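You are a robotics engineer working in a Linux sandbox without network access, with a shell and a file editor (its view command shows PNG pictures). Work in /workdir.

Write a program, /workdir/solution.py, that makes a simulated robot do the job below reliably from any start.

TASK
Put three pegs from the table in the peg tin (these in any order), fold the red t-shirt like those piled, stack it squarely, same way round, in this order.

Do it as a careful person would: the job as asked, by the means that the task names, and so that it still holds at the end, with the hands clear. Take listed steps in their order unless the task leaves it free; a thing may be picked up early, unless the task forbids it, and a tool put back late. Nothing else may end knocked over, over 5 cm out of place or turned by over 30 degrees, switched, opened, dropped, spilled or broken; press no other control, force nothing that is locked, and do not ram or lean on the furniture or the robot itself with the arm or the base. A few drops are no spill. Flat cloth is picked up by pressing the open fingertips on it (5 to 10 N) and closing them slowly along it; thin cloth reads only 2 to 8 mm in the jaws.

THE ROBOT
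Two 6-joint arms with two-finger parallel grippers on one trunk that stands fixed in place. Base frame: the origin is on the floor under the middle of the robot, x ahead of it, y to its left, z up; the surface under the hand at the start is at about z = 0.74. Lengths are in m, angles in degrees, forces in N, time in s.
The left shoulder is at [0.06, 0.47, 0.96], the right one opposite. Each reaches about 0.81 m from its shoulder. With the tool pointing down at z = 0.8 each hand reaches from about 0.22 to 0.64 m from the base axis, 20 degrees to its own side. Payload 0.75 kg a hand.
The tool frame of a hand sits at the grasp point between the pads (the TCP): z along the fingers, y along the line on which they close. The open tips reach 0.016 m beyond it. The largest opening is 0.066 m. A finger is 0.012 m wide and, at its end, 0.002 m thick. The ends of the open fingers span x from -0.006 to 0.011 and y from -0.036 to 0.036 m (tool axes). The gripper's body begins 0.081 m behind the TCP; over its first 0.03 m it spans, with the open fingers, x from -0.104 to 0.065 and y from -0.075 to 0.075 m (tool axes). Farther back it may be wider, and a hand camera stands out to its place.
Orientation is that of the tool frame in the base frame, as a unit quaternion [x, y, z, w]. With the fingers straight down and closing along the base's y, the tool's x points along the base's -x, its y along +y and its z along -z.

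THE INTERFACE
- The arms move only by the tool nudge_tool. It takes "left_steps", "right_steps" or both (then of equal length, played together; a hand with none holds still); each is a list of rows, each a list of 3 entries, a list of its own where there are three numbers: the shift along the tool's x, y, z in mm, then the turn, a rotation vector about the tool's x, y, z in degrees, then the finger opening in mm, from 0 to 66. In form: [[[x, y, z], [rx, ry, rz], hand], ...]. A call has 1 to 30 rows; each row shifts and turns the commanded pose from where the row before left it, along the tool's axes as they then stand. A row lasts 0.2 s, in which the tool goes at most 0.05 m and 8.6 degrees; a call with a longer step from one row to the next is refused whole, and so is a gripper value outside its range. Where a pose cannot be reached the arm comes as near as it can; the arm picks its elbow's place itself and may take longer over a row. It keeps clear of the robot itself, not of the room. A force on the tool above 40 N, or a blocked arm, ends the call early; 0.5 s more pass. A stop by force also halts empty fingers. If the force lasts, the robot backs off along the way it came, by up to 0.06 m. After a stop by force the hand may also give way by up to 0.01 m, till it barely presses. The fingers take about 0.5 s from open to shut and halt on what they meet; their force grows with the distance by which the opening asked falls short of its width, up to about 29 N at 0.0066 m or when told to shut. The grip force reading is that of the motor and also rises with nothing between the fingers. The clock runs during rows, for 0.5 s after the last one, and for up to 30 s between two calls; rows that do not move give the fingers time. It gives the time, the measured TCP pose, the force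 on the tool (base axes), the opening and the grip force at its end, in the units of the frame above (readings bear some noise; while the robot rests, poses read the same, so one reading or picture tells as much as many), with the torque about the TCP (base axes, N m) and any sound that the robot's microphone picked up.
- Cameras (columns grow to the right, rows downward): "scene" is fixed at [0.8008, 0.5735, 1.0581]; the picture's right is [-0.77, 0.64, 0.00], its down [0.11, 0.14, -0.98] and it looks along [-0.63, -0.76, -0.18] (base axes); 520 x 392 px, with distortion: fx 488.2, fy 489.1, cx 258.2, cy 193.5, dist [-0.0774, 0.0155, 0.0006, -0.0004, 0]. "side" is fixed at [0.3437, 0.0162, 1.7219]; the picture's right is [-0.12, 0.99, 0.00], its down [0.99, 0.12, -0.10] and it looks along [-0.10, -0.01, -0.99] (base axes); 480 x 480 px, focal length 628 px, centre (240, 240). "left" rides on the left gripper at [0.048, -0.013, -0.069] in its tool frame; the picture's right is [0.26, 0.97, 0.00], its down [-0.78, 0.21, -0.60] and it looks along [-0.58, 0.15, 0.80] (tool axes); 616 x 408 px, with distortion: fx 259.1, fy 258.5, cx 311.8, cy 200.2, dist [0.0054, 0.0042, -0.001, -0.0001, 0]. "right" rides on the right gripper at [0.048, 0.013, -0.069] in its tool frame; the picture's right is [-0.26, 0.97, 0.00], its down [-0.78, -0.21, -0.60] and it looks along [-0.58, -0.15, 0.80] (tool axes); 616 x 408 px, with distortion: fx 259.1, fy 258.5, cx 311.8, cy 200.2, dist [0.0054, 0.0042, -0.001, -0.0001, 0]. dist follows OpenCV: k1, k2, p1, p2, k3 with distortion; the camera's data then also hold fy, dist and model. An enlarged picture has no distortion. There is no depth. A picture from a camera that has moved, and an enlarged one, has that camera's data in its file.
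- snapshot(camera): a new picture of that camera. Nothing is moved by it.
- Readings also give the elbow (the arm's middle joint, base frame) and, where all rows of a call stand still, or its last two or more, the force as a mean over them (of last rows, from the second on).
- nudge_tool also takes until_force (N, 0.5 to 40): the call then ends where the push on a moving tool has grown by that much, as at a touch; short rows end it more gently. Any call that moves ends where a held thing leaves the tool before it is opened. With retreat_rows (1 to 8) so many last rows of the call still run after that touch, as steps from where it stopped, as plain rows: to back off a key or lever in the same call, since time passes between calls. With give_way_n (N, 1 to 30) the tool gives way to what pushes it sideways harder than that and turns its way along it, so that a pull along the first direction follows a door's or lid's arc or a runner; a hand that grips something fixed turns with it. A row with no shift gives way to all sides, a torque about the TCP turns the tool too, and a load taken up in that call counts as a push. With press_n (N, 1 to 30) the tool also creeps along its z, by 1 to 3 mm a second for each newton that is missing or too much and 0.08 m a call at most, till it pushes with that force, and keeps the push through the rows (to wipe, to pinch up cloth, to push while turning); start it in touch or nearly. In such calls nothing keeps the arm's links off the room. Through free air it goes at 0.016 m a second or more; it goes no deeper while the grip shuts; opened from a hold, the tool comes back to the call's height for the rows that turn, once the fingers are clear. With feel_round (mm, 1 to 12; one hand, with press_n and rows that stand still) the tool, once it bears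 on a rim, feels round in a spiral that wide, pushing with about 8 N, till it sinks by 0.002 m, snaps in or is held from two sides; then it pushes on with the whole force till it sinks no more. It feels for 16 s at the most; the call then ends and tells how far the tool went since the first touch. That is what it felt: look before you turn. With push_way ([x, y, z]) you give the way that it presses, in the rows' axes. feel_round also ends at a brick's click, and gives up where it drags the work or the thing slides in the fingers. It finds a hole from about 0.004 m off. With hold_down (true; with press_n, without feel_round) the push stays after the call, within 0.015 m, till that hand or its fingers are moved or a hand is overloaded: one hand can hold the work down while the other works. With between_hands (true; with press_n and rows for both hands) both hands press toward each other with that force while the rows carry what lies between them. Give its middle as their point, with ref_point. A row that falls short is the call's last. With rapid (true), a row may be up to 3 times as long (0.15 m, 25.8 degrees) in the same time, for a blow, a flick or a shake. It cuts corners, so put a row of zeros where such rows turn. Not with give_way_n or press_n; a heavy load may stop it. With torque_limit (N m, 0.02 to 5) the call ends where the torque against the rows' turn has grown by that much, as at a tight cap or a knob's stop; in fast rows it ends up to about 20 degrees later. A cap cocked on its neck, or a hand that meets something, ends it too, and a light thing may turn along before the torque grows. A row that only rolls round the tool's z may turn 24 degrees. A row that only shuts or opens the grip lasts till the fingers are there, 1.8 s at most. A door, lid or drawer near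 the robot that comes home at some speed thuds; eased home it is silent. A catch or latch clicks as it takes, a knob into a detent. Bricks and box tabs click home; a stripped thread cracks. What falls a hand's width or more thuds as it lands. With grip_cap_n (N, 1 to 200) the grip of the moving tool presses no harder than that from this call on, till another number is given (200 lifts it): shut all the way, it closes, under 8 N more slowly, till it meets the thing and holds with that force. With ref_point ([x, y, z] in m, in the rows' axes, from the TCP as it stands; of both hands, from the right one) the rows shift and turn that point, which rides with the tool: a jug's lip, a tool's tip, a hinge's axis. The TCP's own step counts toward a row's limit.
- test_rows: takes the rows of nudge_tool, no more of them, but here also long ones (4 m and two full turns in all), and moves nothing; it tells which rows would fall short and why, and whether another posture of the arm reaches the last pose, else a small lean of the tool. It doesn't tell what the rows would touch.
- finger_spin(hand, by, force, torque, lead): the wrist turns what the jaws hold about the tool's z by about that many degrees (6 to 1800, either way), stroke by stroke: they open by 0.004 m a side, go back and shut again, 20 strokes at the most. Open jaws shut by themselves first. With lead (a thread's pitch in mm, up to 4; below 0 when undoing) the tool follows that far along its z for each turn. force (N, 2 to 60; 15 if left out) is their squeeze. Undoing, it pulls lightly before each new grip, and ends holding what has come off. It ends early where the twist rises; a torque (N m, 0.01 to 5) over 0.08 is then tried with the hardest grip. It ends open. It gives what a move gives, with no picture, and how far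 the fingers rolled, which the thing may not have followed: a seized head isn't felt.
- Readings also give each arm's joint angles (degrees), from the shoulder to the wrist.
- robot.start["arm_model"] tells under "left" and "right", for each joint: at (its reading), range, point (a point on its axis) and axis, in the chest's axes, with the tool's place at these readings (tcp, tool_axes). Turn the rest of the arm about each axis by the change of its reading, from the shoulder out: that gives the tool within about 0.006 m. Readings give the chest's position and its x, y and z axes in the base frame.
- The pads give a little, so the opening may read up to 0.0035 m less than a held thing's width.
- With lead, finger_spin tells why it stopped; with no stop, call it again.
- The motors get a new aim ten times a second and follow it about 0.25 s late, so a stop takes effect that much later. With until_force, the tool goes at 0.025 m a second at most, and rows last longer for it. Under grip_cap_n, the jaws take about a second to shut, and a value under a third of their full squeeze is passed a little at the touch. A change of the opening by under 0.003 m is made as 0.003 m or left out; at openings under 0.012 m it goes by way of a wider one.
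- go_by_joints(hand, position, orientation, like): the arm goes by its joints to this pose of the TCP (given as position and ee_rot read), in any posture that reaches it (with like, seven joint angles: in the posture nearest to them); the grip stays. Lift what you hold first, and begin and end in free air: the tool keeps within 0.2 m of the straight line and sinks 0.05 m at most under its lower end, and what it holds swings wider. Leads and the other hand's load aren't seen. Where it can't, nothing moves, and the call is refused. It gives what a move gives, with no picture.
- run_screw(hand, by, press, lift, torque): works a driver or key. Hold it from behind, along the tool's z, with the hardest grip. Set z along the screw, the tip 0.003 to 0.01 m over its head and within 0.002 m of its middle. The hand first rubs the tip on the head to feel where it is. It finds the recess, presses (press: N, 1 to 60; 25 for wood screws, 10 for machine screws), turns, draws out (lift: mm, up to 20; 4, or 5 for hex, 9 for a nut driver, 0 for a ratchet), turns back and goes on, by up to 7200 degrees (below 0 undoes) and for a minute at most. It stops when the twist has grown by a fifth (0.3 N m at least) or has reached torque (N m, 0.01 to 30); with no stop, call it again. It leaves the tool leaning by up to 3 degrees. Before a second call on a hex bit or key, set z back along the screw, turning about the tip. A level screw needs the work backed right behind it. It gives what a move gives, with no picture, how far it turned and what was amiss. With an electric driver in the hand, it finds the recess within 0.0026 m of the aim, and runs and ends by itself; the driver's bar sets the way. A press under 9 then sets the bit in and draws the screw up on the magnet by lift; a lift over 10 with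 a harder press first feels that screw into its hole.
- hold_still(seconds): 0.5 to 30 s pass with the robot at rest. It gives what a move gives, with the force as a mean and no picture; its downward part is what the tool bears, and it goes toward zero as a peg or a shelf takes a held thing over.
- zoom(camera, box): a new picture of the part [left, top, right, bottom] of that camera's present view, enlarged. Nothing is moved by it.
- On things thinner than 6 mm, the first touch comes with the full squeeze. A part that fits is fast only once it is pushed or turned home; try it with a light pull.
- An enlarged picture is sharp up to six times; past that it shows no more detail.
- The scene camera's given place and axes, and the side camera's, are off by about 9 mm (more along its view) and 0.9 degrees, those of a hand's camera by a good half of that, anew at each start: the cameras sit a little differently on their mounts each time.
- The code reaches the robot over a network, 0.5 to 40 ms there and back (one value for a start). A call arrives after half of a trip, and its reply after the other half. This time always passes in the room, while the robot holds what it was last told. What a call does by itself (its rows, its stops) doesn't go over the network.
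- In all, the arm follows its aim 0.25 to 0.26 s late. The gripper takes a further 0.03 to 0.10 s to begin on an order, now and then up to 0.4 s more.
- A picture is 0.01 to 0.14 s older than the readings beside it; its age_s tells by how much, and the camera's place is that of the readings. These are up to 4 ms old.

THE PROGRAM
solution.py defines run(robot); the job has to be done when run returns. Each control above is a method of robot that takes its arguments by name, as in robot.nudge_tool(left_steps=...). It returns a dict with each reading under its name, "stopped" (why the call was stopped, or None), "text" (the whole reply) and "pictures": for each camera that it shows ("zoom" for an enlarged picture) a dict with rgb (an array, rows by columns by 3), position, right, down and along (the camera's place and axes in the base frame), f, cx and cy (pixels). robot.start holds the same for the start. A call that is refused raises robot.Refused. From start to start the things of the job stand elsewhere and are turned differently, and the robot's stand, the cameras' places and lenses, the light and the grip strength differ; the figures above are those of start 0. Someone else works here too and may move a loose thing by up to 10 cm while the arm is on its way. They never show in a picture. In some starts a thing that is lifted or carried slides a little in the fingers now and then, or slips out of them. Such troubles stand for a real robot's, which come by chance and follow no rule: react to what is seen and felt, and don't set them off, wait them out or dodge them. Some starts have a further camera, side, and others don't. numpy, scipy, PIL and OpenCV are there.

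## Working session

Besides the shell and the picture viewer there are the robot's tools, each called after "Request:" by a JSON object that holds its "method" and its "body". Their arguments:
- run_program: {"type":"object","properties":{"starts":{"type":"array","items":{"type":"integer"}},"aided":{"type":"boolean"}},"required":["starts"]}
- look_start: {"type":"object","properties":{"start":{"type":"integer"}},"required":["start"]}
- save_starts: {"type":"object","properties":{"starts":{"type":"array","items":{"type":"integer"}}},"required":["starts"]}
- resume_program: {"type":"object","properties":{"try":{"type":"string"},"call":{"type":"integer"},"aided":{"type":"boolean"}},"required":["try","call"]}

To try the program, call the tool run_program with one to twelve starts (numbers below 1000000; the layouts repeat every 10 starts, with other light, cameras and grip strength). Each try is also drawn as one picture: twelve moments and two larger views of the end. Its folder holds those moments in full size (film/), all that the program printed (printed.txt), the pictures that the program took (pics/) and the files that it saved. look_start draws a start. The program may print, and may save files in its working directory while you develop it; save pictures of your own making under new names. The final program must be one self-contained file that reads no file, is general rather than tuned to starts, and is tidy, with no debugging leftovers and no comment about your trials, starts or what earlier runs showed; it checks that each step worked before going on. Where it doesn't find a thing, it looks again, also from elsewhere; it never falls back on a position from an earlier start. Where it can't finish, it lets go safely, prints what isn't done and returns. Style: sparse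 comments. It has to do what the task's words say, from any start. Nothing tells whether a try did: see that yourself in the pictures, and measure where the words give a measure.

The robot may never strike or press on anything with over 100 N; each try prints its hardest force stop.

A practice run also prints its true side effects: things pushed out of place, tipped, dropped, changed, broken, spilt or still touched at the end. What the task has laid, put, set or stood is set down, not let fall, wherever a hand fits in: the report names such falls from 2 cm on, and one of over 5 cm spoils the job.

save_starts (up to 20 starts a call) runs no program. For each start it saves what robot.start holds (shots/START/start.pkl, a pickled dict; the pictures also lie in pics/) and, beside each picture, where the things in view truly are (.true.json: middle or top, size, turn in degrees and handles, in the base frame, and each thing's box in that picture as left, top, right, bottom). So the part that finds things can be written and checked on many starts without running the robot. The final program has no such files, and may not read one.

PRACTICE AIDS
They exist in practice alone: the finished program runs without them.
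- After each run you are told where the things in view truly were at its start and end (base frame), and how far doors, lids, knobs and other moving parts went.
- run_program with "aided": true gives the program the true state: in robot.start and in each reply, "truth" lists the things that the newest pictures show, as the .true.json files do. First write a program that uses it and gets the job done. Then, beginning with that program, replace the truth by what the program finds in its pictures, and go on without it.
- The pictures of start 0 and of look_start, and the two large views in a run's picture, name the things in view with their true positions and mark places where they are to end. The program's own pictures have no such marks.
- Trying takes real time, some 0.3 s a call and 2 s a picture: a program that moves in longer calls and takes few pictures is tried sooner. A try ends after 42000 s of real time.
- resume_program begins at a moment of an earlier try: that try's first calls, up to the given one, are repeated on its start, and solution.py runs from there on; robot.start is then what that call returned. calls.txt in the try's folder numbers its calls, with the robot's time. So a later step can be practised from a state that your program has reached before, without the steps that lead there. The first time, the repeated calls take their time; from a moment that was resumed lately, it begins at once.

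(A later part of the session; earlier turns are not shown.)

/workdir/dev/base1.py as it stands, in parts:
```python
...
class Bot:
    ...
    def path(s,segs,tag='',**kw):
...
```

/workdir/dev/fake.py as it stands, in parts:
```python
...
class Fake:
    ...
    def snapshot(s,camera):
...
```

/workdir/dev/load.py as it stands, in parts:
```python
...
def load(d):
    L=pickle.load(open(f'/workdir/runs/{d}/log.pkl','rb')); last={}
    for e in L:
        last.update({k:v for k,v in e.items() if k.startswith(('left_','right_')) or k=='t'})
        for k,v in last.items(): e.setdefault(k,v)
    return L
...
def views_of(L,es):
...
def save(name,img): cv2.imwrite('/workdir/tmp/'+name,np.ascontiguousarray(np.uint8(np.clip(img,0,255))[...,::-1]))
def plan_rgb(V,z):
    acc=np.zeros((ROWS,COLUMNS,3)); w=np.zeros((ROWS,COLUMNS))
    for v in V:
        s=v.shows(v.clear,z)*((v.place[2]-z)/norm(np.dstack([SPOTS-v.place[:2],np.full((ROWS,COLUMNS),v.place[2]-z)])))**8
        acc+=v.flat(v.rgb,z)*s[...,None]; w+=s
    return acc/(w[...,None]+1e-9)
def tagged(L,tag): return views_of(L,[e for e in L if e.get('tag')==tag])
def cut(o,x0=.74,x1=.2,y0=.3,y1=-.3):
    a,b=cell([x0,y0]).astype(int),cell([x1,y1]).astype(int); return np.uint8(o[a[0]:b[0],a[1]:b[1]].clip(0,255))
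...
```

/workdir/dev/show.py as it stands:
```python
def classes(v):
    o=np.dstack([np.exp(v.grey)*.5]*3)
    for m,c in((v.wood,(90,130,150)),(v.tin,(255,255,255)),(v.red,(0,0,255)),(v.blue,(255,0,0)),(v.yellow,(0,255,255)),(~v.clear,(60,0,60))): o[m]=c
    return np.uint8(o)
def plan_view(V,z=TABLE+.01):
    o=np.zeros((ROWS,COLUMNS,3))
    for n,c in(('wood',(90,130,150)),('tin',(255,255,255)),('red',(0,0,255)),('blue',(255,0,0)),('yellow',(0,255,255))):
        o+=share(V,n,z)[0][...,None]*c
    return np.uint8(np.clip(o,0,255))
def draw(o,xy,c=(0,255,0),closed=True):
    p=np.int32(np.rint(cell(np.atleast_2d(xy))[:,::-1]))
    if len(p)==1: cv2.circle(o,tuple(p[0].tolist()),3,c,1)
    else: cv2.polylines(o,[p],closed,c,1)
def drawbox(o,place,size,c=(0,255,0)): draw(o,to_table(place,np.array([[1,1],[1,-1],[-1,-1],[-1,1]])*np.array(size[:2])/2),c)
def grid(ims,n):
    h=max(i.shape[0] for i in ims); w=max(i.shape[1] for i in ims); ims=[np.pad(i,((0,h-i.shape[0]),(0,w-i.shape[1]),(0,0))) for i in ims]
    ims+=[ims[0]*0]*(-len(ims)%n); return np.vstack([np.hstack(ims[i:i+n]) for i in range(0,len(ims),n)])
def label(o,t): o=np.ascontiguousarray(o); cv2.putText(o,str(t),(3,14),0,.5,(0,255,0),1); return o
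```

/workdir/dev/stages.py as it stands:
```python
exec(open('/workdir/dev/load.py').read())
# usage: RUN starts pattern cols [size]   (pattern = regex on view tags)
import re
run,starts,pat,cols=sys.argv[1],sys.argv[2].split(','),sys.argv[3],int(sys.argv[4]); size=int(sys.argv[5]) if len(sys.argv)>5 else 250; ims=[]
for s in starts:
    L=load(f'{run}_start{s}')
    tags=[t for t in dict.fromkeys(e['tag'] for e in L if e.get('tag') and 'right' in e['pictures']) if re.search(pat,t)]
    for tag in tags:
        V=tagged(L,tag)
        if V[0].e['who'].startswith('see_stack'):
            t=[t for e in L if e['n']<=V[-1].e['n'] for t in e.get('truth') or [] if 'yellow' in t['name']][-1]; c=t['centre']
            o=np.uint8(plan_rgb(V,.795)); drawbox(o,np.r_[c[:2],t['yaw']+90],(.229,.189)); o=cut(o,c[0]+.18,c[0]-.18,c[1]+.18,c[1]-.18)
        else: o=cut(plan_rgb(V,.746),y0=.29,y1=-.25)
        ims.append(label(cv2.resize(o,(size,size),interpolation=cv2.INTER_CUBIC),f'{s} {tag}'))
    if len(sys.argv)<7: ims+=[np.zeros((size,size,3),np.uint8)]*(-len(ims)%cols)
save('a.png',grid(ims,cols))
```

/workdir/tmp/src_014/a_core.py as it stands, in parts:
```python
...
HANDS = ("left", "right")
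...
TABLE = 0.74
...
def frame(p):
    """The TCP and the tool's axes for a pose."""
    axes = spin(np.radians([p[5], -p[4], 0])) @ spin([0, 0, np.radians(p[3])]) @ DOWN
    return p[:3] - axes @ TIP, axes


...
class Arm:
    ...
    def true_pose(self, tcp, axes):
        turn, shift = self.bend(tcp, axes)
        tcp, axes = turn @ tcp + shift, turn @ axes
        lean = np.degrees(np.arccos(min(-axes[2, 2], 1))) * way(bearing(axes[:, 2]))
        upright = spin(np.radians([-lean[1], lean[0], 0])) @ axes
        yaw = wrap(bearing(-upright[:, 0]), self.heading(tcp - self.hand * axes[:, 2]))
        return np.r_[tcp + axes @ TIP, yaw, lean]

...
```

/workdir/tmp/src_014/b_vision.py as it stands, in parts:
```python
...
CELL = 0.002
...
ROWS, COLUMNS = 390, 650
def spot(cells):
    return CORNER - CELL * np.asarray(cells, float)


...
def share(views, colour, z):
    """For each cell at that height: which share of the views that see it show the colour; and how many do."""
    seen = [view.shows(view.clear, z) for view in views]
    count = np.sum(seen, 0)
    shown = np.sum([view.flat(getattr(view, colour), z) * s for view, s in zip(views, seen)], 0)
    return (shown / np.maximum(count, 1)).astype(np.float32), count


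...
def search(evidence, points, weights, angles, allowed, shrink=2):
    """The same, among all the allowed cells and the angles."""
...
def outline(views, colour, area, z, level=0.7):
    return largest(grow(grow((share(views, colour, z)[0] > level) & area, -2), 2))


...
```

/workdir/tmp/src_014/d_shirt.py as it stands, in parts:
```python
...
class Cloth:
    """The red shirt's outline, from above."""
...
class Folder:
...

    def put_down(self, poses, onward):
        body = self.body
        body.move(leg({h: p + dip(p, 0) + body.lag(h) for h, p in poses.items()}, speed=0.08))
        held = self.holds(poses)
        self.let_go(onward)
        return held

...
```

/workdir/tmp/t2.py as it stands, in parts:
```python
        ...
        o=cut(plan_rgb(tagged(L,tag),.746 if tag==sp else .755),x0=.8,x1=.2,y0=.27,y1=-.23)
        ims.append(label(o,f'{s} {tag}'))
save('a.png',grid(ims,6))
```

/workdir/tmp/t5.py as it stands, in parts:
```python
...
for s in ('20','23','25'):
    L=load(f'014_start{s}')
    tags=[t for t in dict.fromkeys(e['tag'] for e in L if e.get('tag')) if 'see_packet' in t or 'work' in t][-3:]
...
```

View /workdir/tmp/a.png

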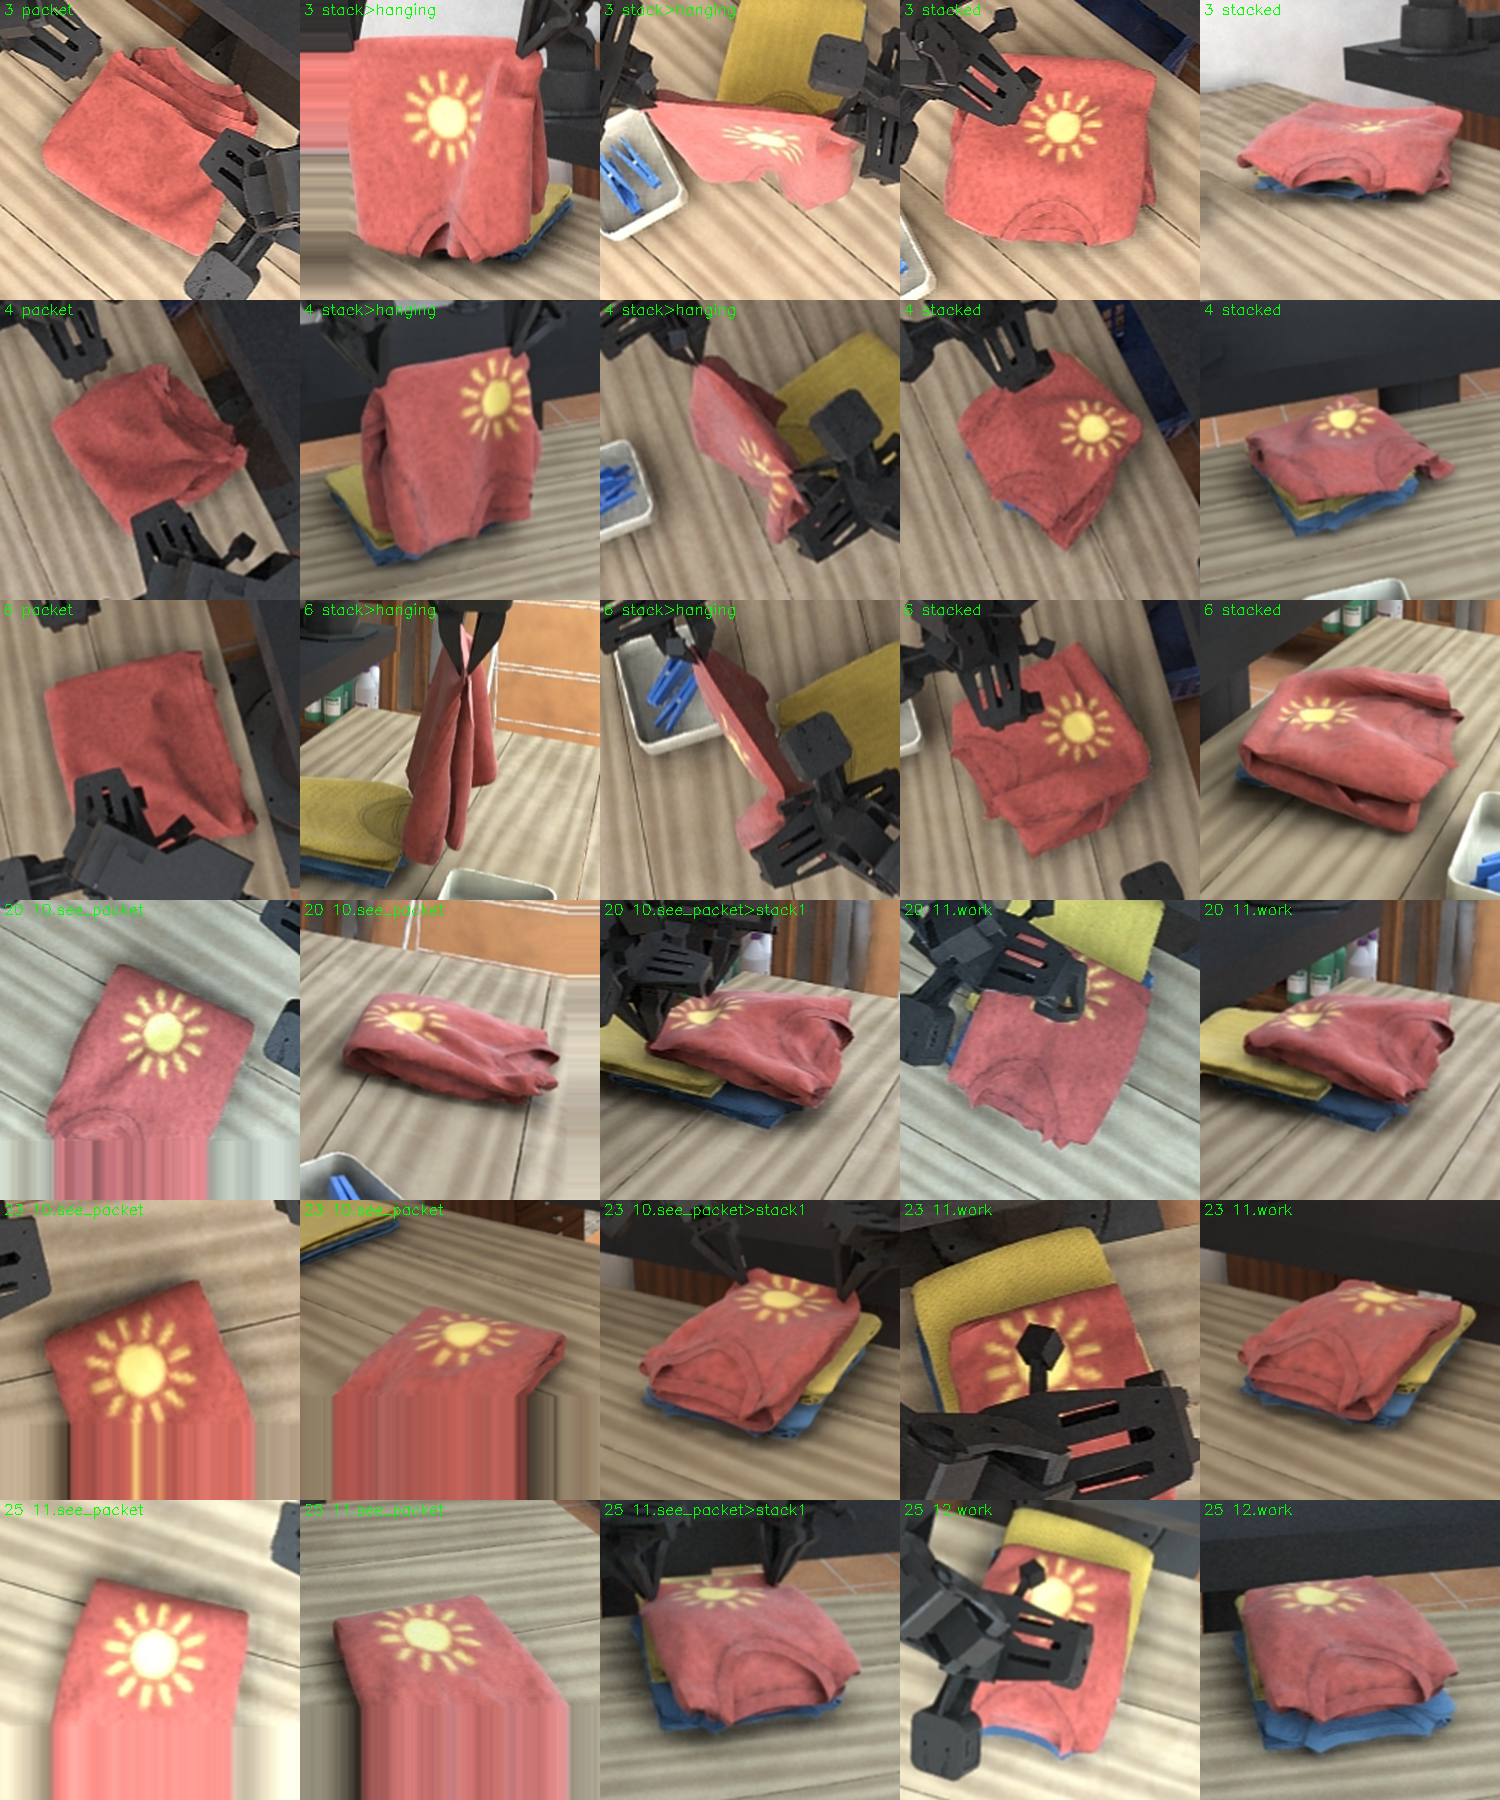

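```bash
cd /workdir; cp solution.py tmp/solution_014.py; head -12 runs/014_start20/calls.txt | cut -c1-150; grep -n "" runs/014_start20/calls.txt | sed -n 244,252p | cut -c1-150; cat > solution.py <<'E'
import time
def run(robot):
    t=time.time()
    print('begin',time.strftime('%H:%M:%S'),[k for k in robot.start if 'left' not in k and 'right' not in k], list(robot.start.get('pictures',{})))
    for k in range(6): robot.snapshot(camera='left')
    print('end',time.strftime('%H:%M:%S'))
E
```

```text
1 1.0 s nudge_tool
2 1.0 s snapshot
3 1.1 s snapshot
4 2.3 s nudge_tool
5 2.3 s snapshot
6 2.4 s snapshot
7 4.8 s nudge_tool
8 4.8 s snapshot
9 4.8 s snapshot
10 7.1 s nudge_tool
11 7.1 s snapshot
12 7.2 s snapshot
244:244 291.8 s snapshot
245:245 294.3 s nudge_tool
246:246 294.3 s snapshot
247:247 294.4 s snapshot
248:248 300.5 s nudge_tool
249:249 302.3 s nudge_tool
250:250 302.3 s snapshot
251:251 302.3 s snapshot
252:252 304.0 s nudge_tool
```

Request:
{"method": "resume_program", "body": {"try": "014_start20", "call": 4}}

```text
start 20: the program ran to its end; ended at 2 s after 6 calls; force stops 0; side effects: none; picture: runs/015_start20/film.png
truly, at the start (base frame, m): peg middle [0.299, -0.151, 0.748], turned 75.0 degrees; peg tin top [0.486, -0.113, 0.744], turned 148.0 degrees; peg middle [0.39, -0.256, 0.748], turned -13.0 degrees; peg middle [0.369, -0.158, 0.748], turned -94.0 degrees; red t-shirt middle [0.431, 0.148, 0.773], its own corners (two of the hem, then the upper outer ends) [[0.406, 0.057, 0.742], [0.33, 0.216, 0.745], [0.404, 0.212, 0.741], [0.44, 0.129, 0.741]], the middle of its top edge [0.426, 0.216, 0.742], 18% lying open; peg jaw middle [0.288, -0.153, 0.748], turned to -0.0 degrees (shut 0.0, open 17.0); peg jaw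 middle [0.379, -0.153, 0.748], turned to -0.0 degrees (shut 0.0, open 17.0); peg jaw middle [0.387, -0.245, 0.748], turned to -0.0 degrees (shut 0.0, open 17.0); peg tin middle [0.486, -0.113, 0.76], turned 148.0 degrees; folded yellow t-shirt middle [0.381, -0.444, 0.771], turned -89.0 degrees; folded blue t-shirt middle [0.38, -0.453, 0.75], turned -92.0 degrees
truly, at the end (base frame, m): peg middle [0.299, -0.151, 0.748], turned 75.0 degrees; peg tin top [0.486, -0.113, 0.744], turned 148.0 degrees; peg middle [0.39, -0.256, 0.748], turned -13.0 degrees; peg middle [0.369, -0.158, 0.748], turned -94.0 degrees; red t-shirt middle [0.431, 0.148, 0.773], its own corners (two of the hem, then the upper outer ends) [[0.406, 0.057, 0.742], [0.33, 0.216, 0.745], [0.404, 0.212, 0.741], [0.44, 0.129, 0.741]], the middle of its top edge [0.426, 0.216, 0.742], 18% lying open; peg jaw middle [0.288, -0.153, 0.748], turned to -0.0 degrees (shut 0.0, open 17.0); peg jaw middle [0.379, -0.153, 0.748], turned to -0.0 degrees (shut 0.0, open 17.0); peg jaw middle [0.387, -0.245, 0.748], turned to -0.0 degrees (shut 0.0, open 17.0); peg tin middle [0.486, -0.113, 0.76], turned 148.0 degrees; folded yellow t-shirt middle [0.381, -0.444, 0.771], turned -89.0 degrees
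truly, parts that move: peg jaw turns from 0 (shut) to 17 (open) degrees: -0 at the start, -0 to -0 on the way, -0 at the end; peg jaw turns from 0 (shut) to 17 (open) degrees: -0 at the start, -0 to -0 on the way, -0 at the end; peg jaw turns from 0 (shut) to 17 (open) degrees: -0 at the start, -0 to -0 on the way, -0 at the end
begin 17:15:43 ['stopped', 'text', 't', 'chest position', 'chest axes', 'pictures', 'arm_model'] []
end 17:15:49
```

Request:
{"method": "resume_program", "body": {"try": "014_start23", "call": 4}}

```text
start 23: the program ran to its end; ended at 3 s after 6 calls; force stops 0; side effects: none; picture: runs/016_start23/film.png
truly, at the start (base frame, m): peg middle [0.31, -0.234, 0.748], turned 17.0 degrees; peg tin top [0.441, -0.056, 0.744], turned -111.0 degrees; peg middle [0.259, -0.169, 0.748], turned -142.0 degrees; peg middle [0.325, -0.15, 0.748], turned -87.0 degrees; red t-shirt middle [0.429, 0.186, 0.773], its own corners (two of the hem, then the upper outer ends) [[0.35, 0.134, 0.742], [0.398, 0.304, 0.745], [0.451, 0.251, 0.741], [0.423, 0.165, 0.741]], the middle of its top edge [0.47, 0.239, 0.742], 18% lying open; peg tin middle [0.441, -0.056, 0.76], turned -111.0 degrees; peg jaw middle [0.335, -0.144, 0.748], turned to -0.0 degrees (shut 0.0, open 17.0); peg jaw middle [0.269, -0.174, 0.748], turned to -0.0 degrees (shut 0.0, open 17.0); peg jaw middle [0.302, -0.225, 0.748], turned to -0.0 degrees (shut 0.0, open 17.0); folded yellow t-shirt middle [0.42, -0.393, 0.771], turned -95.0 degrees; folded blue t-shirt middle [0.418, -0.406, 0.75], turned -98.0 degrees
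truly, at the end (base frame, m): peg middle [0.31, -0.234, 0.748], turned 17.0 degrees; peg tin top [0.441, -0.056, 0.744], turned -111.0 degrees; peg middle [0.259, -0.169, 0.748], turned -142.0 degrees; peg middle [0.325, -0.15, 0.748], turned -87.0 degrees; red t-shirt middle [0.429, 0.186, 0.773], its own corners (two of the hem, then the upper outer ends) [[0.35, 0.134, 0.742], [0.398, 0.304, 0.745], [0.451, 0.251, 0.741], [0.423, 0.165, 0.741]], the middle of its top edge [0.47, 0.239, 0.742], 18% lying open; peg jaw middle [0.269, -0.174, 0.748], turned to -0.0 degrees (shut 0.0, open 17.0); peg jaw middle [0.335, -0.144, 0.748], turned to -0.0 degrees (shut 0.0, open 17.0); peg jaw middle [0.302, -0.225, 0.748], turned to -0.0 degrees (shut 0.0, open 17.0); peg tin middle [0.441, -0.056, 0.76], turned -111.0 degrees; folded yellow t-shirt middle [0.42, -0.393, 0.771], turned -95.0 degrees; folded blue t-shirt middle [0.418, -0.406, 0.75], turned -98.0 degrees
truly, parts that move: peg jaw turns from 0 (shut) to 17 (open) degrees: -0 at the start, -0 to -0 on the way, -0 at the end; peg jaw turns from 0 (shut) to 17 (open) degrees: -0 at the start, -0 to -0 on the way, -0 at the end; peg jaw turns from 0 (shut) to 17 (open) degrees: -0 at the start, -0 to -0 on the way, -0 at the end
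begin 17:17:10 ['stopped', 'text', 't', 'chest position', 'chest axes', 'pictures', 'arm_model'] []
end 17:17:16
```

```bash
cd /workdir; cp tmp/solution_014.py solution.py
grep "LOCATE\|^TAKE\|FAILED" runs/014_start22/log.txt | cut -c1-130; python dev/stages.py 014 22 '.' 6 250 x; cat > tmp/t6.py <<'E'
exec(open('/workdir/dev/load.py').read())
for s in sys.argv[2].split(','):
    L=load(f'{sys.argv[1]}_start{s}'); last=None; print('==',s)
    for e in L:
        for t in e.get('truth') or []:
            if t['name']=='peg tin' and 'centre' in t and t['centre'][2]>.752:
                now=np.r_[t['centre'],t['yaw']/300]
                if last is None or abs(now-last).max()>.006: print(e['n'],e['who'][:30],t['centre'],t['yaw'],t.get('tilt')); last=now
E
python tmp/t6.py 014 27,30,29,26
```

```text
LOCATE [0.057, 0.098, -159.366] misfit 0.763 sleeves -0.156 up False
TAKE <lambda><open_heap<spread<work ({left:([0.336, 0.232] [0.473, -0.881]), right:([0.346, 0.03] [0.338, 0.941])} 0.025 0.045 40 
TAKE <lambda><open_heap<spread<work ({left:([0.514, -0.042] [-0.574, 0.819]), right:([0.268, -0.018] [0.574, 0.819])} 0.022 0.036 
LOCATE [0.298, 0.12, 167.942] misfit 0.219 sleeves 0.009 up False
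TAKE <lambda><spread_by_shoulders<spread<work ({left:([0.413, 0.239] [0.848, -0.531]), right:([0.285, -0.02] [0.99, 0.138])} 0.018
LOCATE [0.294, -0.072, -161.918] misfit 0.203 sleeves -0.009 up False
TAKE <lambda><spread_by_shoulders<spread<work ({left:([0.298, 0.097] [0.999, -0.033]), right:([0.38, -0.183] [0.787, 0.617])} 0.01
LOCATE [0.4, 0.213, 137.764] misfit 0.51 sleeves -0.055 up False
TAKE <lambda><open_heap<spread<work ({left:([0.306, 0.22] [0.681, -0.732]), right:([0.312, -0.146] [0.683, 0.731])} 0.025 0.045 40
LOCATE [0.349, -0.085, -161.839] misfit 0.412 sleeves -0.019 up False
TAKE <lambda><open_heap<spread<work ({left:([0.656, 0.182] [-0.696, -0.718]), right:([0.332, 0.146] [0.759, -0.652])} 0.025 0.045 
LOCATE [0.475, 0.159, 97.977] misfit 0.353 sleeves 0.045 up False
TAKE <lambda><open_heap<spread<work ({left:([0.33, 0.148] [0.776, -0.631]), right:([0.418, -0.158] [0.422, 0.906])} 0.025 0.045 40
LOCATE [0.545, 0.216, 81.222] misfit 0.239 sleeves -0.018 up True
TAKE <lambda><spread_by_hem<spread<work ({left:([0.336, -0.146] [0.807, 0.591]), right:([0.64, -0.132] [-0.591, 0.807])} 0.02 0.03
LOCATE [0.497, -0.123, -82.52] misfit 0.392 sleeves 0.045 up False
TAKE <lambda><open_heap<spread<work ({left:([0.318, 0.186] [0.762, -0.647]), right:([0.352, -0.116] [0.723, 0.691])} 0.025 0.045 4
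LOCATE [0.497, -0.124, -83.31] misfit 0.377 sleeves 0.043 up False
TAKE <lambda><open_heap<spread<work ({left:([0.324, 0.182] [0.76, -0.65]), right:([0.348, -0.116] [0.729, 0.685])} 0.025 0.045 40 
== 27
0 __init__<<module><_run_code<_r [0.431, -0.156, 0.76] -21.0 0
71 slide_tin<park_tin<make_room<w [0.605, -0.315, 0.76] -20.0 0
343 slide_tin<return_tin<<module>< [0.459, -0.195, 0.762] -30.0 1
344 slide_tin<return_tin<<module>< [0.464, -0.209, 0.76] -38.0 0
355 slide_tin<return_tin<<module>< [0.436, -0.157, 0.763] -120.0 0
356 slide_tin<return_tin<<module>< [0.432, -0.172, 0.761] -138.0 1
364 slide_tin<return_tin<<module>< [0.434, -0.158, 0.761] 159.0 1
== 30
0 __init__<<module><_run_code<_r [0.486, -0.113, 0.76] 148.0 0
82 slide_tin<park_tin<make_room<w [0.603, -0.333, 0.76] 148.0 0
409 slide_tin<return_tin<<module>< [0.491, -0.112, 0.77] 148.0 1
== 29
10 survey<work<<module><_run_code [0.663, -0.11, 0.76] -9.0 0
73 slide_tin<park_tin<make_room<w [0.662, -0.301, 0.761] -9.0 1
377 slide_pile<return_pile<<module [0.669, -0.31, 0.76] -14.0 0
416 slide_tin<return_tin<<module>< [0.67, -0.11, 0.761] -10.0 1
== 26
0 __init__<<module><_run_code<_r [0.614, -0.096, 0.76] 93.0 0
72 slide_tin<park_tin<make_room<w [0.645, -0.319, 0.76] 94.0 0
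351 slide_tin<return_tin<<module>< [0.614, -0.098, 0.76] 93.0 0
```

View /workdir/tmp/a.png

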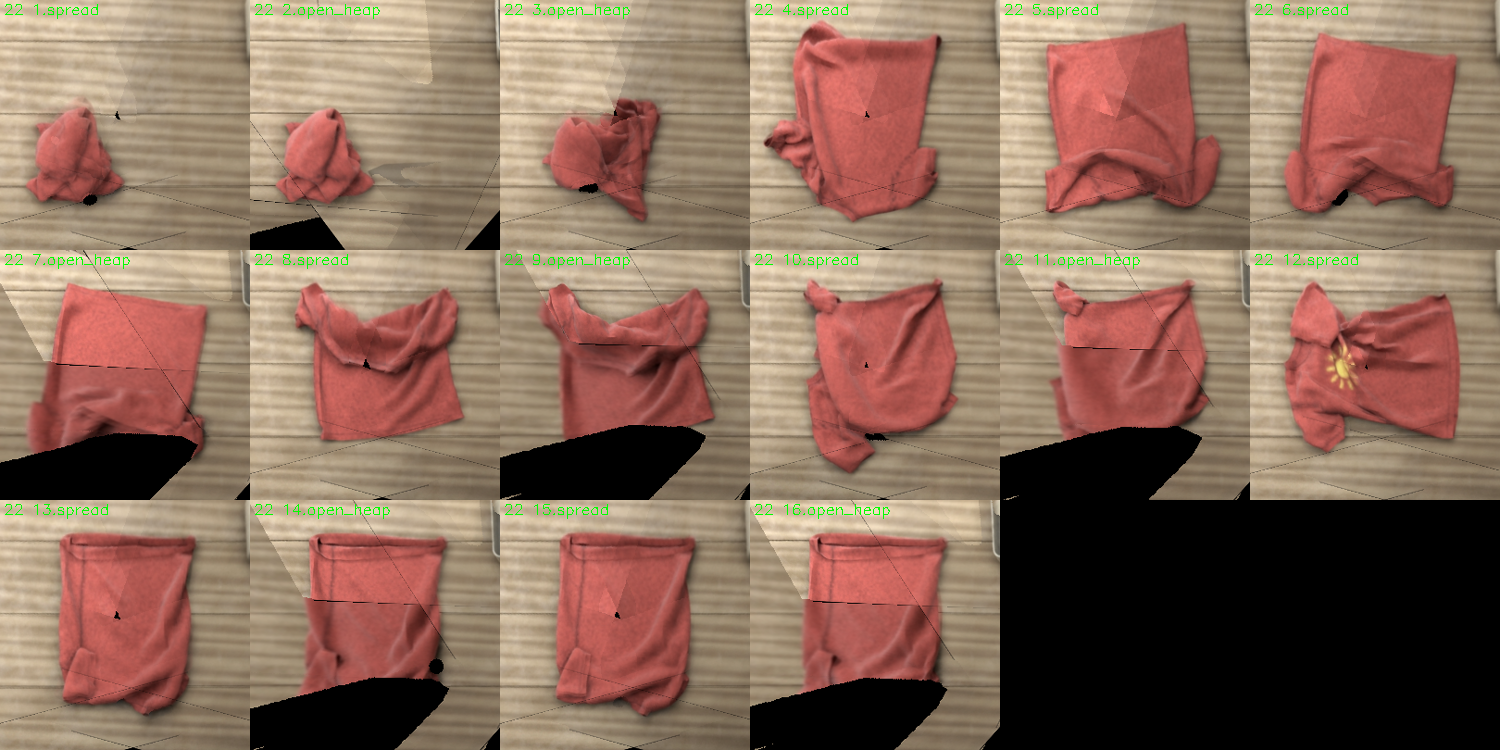

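```bash
cd /workdir; cat > tmp/t7.py <<'E'
exec(open('/workdir/dev/load.py').read())
ims=[]
for s in sys.argv[2].split(','):
    L=load(f'{sys.argv[1]}_start{s}')
    es=[e for e in L if e.get('close') and sys.argv[3] in e['close'][1]][:2]
    V=tagged(L,es[0]['close'][0]); z=float(sys.argv[4]); cl=Cloth(V,np.ones((ROWS,COLUMNS),bool),TABLE+z,float(sys.argv[5]))
    cs=max(cv2.findContours(np.uint8(cl.mask),cv2.RETR_EXTERNAL,cv2.CHAIN_APPROX_NONE)[0],key=len)[:,0,::-1]; xy=spot(cs)
    for e in es:
        v=views_of(L,[e])[0]; im=v.rgb.copy()
        def pr(P):
            r=(P-v.place)@v.axes; r=r[r[:,2]>.02]; q=r@v.lens.T; return q[:,:2]/q[:,2:]
        im=cv2.resize(im,None,fx=2,fy=2)
        for q in pr(np.c_[xy,np.full(len(xy),TABLE+.002)]): cv2.circle(im,tuple(np.int32(2*q).tolist()),2,(0,255,0),-1)
        p=v.arm.true_pose(*v.reading); tcp,ax=frame(p); w=e[v.hand+'_gripper_width']
        for q in pr(np.array([p[:3]+k*ax[:,1]*w/2 for k in(-1,1)])): cv2.circle(im,tuple(np.int32(2*q).tolist()),5,(255,255,0),1)
        ims.append(label(im[200:600,430:830],f"{s} {v.hand[0]} z{p[2]:.3f}"))
save('a.png',grid(ims,4))
E
python tmp/t7.py 014 20,28,29,25,23,27 'pinch<take<take_end<fold_over' .004 .55
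```

```text
(no output)
```

View /workdir/tmp/a.png

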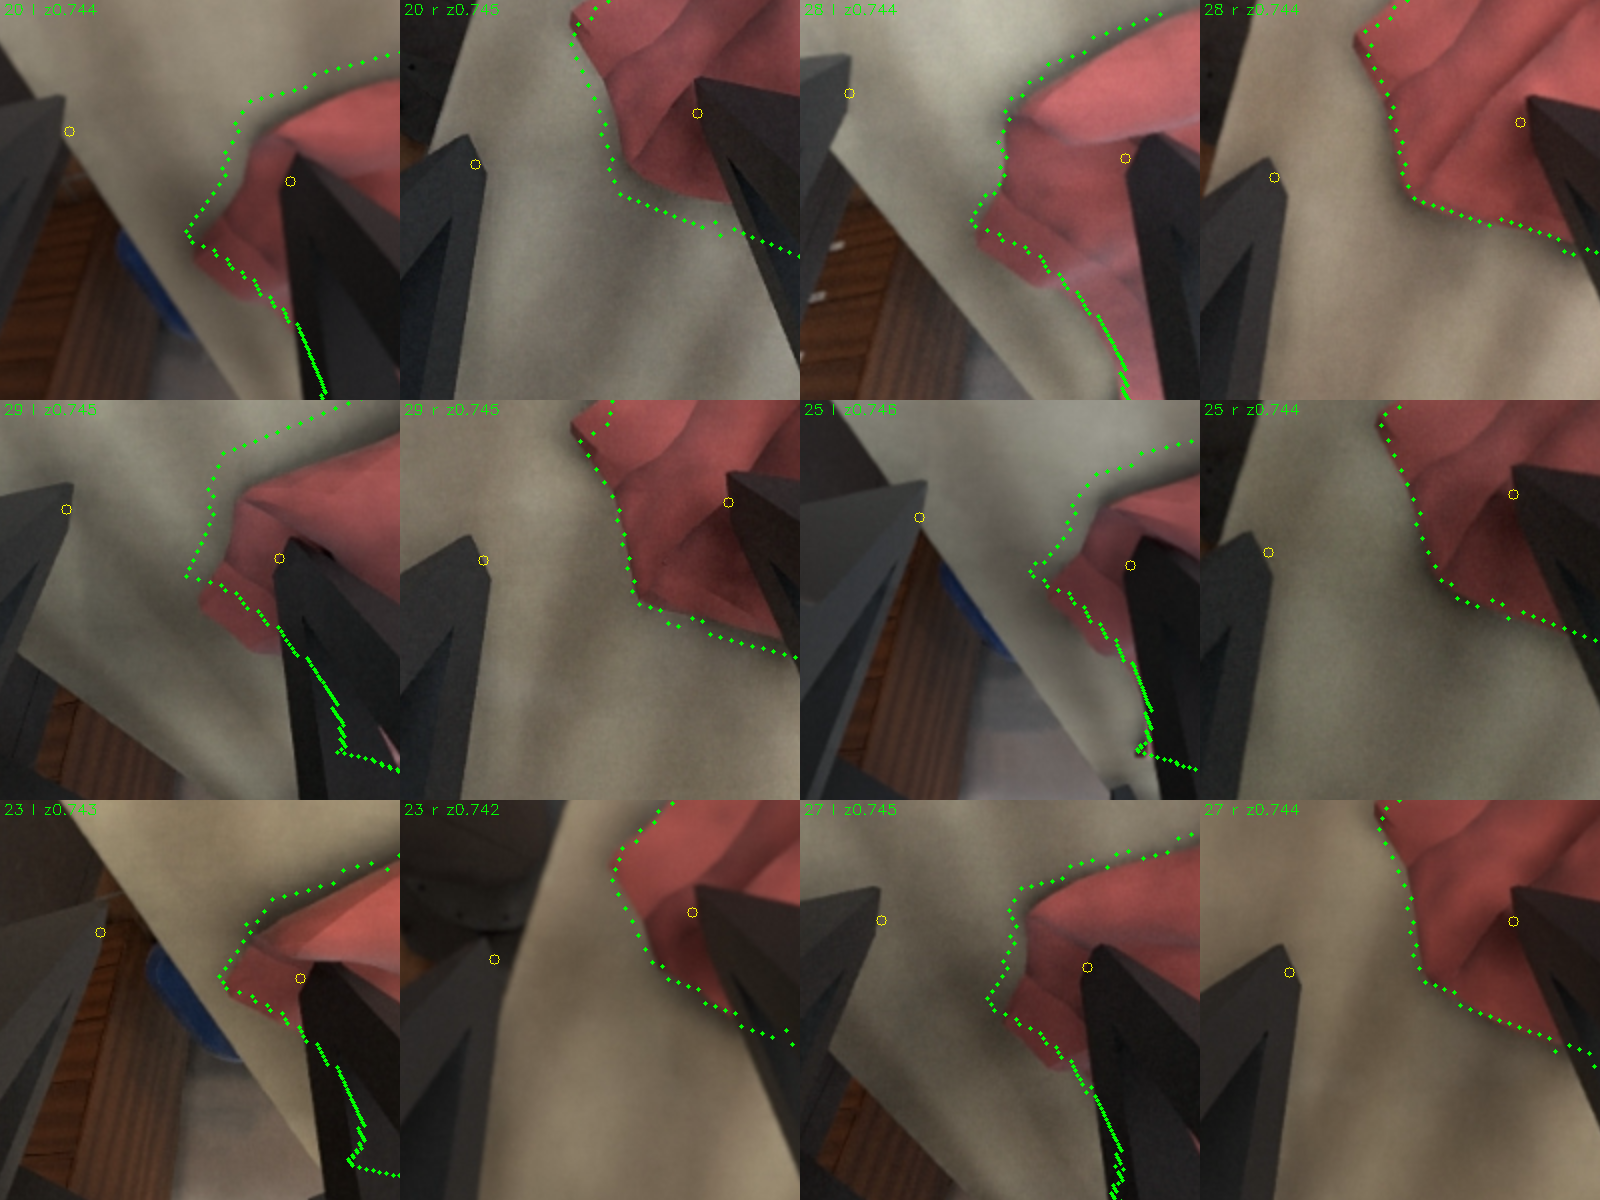

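```bash
cd /workdir; cat > tmp/t8.py <<'E'
exec(open('/workdir/dev/load.py').read())
import re,os
ims=[]
for s in '25,26,27,29,30'.split(','):
    L=load(f'014_start{s}')
    for tag in [t for t in dict.fromkeys(e['tag'] for e in L if e.get('tag') and 'right' in e['pictures']) if re.search(r'\.fold$',t)][:1]:
        ims.append(label(cut(plan_rgb(tagged(L,tag),.755),x0=.8,x1=.2,y0=.27,y1=-.23),f'{s} {tag}'))
save('a.png',grid(ims,5))
rows={}
for d in sorted(glob.glob('/workdir/runs/01[34]_*')):
    L=[e for e in load(os.path.basename(d)) if e['call']=='nudge_tool']
    for i,e in enumerate(L[:-1]):
        if e['who'].startswith('pinch') and not L[i+1]['who'].startswith(('pinch','take','let_go')):
            j=i+1
            while j<len(L)-1 and not L[j]['who'].startswith('put_down'): j+=1
            for h in HANDS:
                w=e[h+'_gripper_width']*1e3
                if 1<w<15: rows.setdefault(e['who'].split('<')[2]+'/'+L[i+1]['who'].split('<')[0],[]).append((round(w,1),round(L[j][h+'_gripper_width']*1e3,1)))
for k,v in rows.items():
    v=np.array(v); print(k,len(v),'quartiles',np.percentile(v[:,0],[10,25,50,75]).round(1),'thin',[tuple(x.tolist()) for x in v if x[0]<1.9 or x[1]<1.1])
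E
python tmp/t8.py
```

```text
open_heap/lay_in_line 24 quartiles [2.4 3.1 4.4 5.2] thin [(1.8, 1.8), (1.7, 1.7)]
open_heap/lay 32 quartiles [3.1 3.4 3.7 4.3] thin [(4.9, 0.9)]
spread_by_shoulders/lay 26 quartiles [1.9 2.  2.2 2.4] thin [(1.5, 1.1)]
fold_side/lay_over 44 quartiles [2.  2.2 2.4 2.6] thin []
take_end/lay_over 23 quartiles [1.4 1.6 2.7 4.2] thin [(1.6, 1.6), (13.8, 0.0), (1.5, 1.5), (1.6, 0.0), (2.6, 1.0), (1.3, 1.3), (2.4, 0.0), (1.4, 0.0), (1.4, 1.0), (1.1, 0.8)]
take_end/stack 16 quartiles [4.2 4.2 5.9 7.4] thin []
spread_by_hem/lay 2 quartiles [2.4 2.7 3.2 3.6] thin []
```

View /workdir/tmp/a.png

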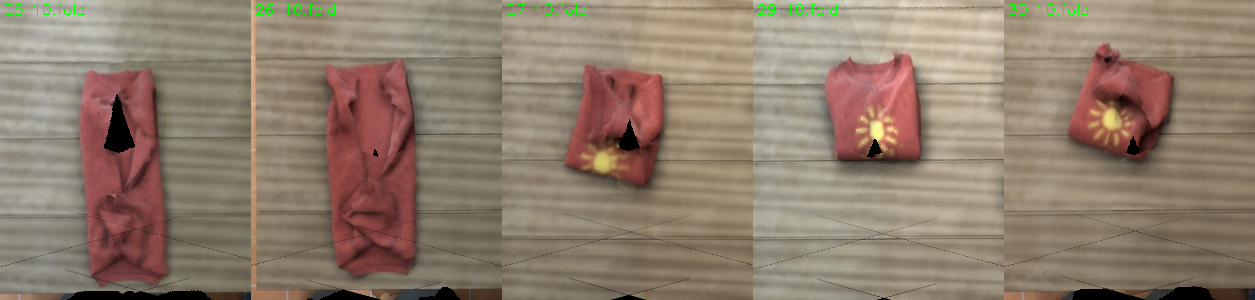

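```bash
cd /workdir; cat > tmp/t9.py <<'E'
exec(open('/workdir/dev/load.py').read())
ims=[]
for s in '20,23,25,26'.split(','):
    L=load(f'014_start{s}')
    es=[e for e in L if e['who'].startswith('seek_pile<slide_pile<return') and e['pictures']][:6]
    V=views_of(L,es)
    for n in (4,6):
        m=outline(V[:n],'red',np.ones((ROWS,COLUMNS),bool),.796); print(s,n,m.sum()*CELL**2/(.222*.183))
    part,count=share(V,'red',.796)
    ims+=[label(cut(np.dstack([part*255,count*40,(part>.7)*100]),.6,.15,.1,-.35),s),cut(plan_rgb(V,.796),.6,.15,.1,-.35)]+[cv2.resize(v.rgb,(340,225)) for v in V[1::2]]
save('a.png',grid(ims,5))
E
python tmp/t9.py; for s in 20 23 25 26; do grep -c PUSH runs/014_start$s/log.txt; grep PUSH runs/014_start$s/log.txt | tail -2 | cut -c1-200; done
```

```text
20 4 0.5712597843745384
20 6 0.5407374587702456
23 4 0.4915079013439669
23 6 0.4759513611972628
25 4 0.552651011667405
25 6 0.537980603554374
26 4 0.5789395953330378
26 6 0.571358243489391
3
PUSH from [0.376, 0.004, 2.793] skew 2.072 goal [0.354, 0.013, 3.202] -> None
PUSH from [0.376, 0.004, 2.793] skew 2.072 goal [0.381, -0.445, 0.721] -> ([0.382, -0.126, 2.793] left [0.37, 0.124, 0.749, -87.207, 1.072, -21.974] [0.378, -0.026, 0.749, -87.207, 1.072, -21.974])
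4
PUSH from [0.379, -0.025, 3.544] skew 1.219 goal [0.353, -0.016, 7.04] -> None
PUSH from [0.379, -0.025, 3.544] skew 1.219 goal [0.417, -0.399, -5.675] -> ([0.4, -0.184, 11.544] left [0.364, 0.094, 0.749, -86.456, 1.36, -21.958] [0.372, -0.087, 0.749, -78.456, 4.403, -21.555])
4
PUSH from [0.348, 0.008, -0.407] skew 4.059 goal [0.35, 0.014, 0.339] -> None
PUSH from [0.348, 0.008, -0.407] skew 4.059 goal [0.397, -0.428, 11.533] -> ([0.362, -0.212, 7.593] left [0.343, 0.129, 0.749, -90.407, -0.156, -21.999] [0.343, -0.112, 0.749, -82.407, 2.907, -21.807]
4
PUSH from [0.348, 0.017, 3.821] skew 1.148 goal [0.32, 0.023, 1.622] -> None
PUSH from [0.348, 0.017, 3.821] skew 1.148 goal [0.464, -0.543, 10.673] -> ([0.376, -0.191, 11.821] left [0.334, 0.138, 0.749, -86.179, 1.466, -21.951] [0.35, -0.093, 0.749, -78.179, 4.507, -21.533])
```

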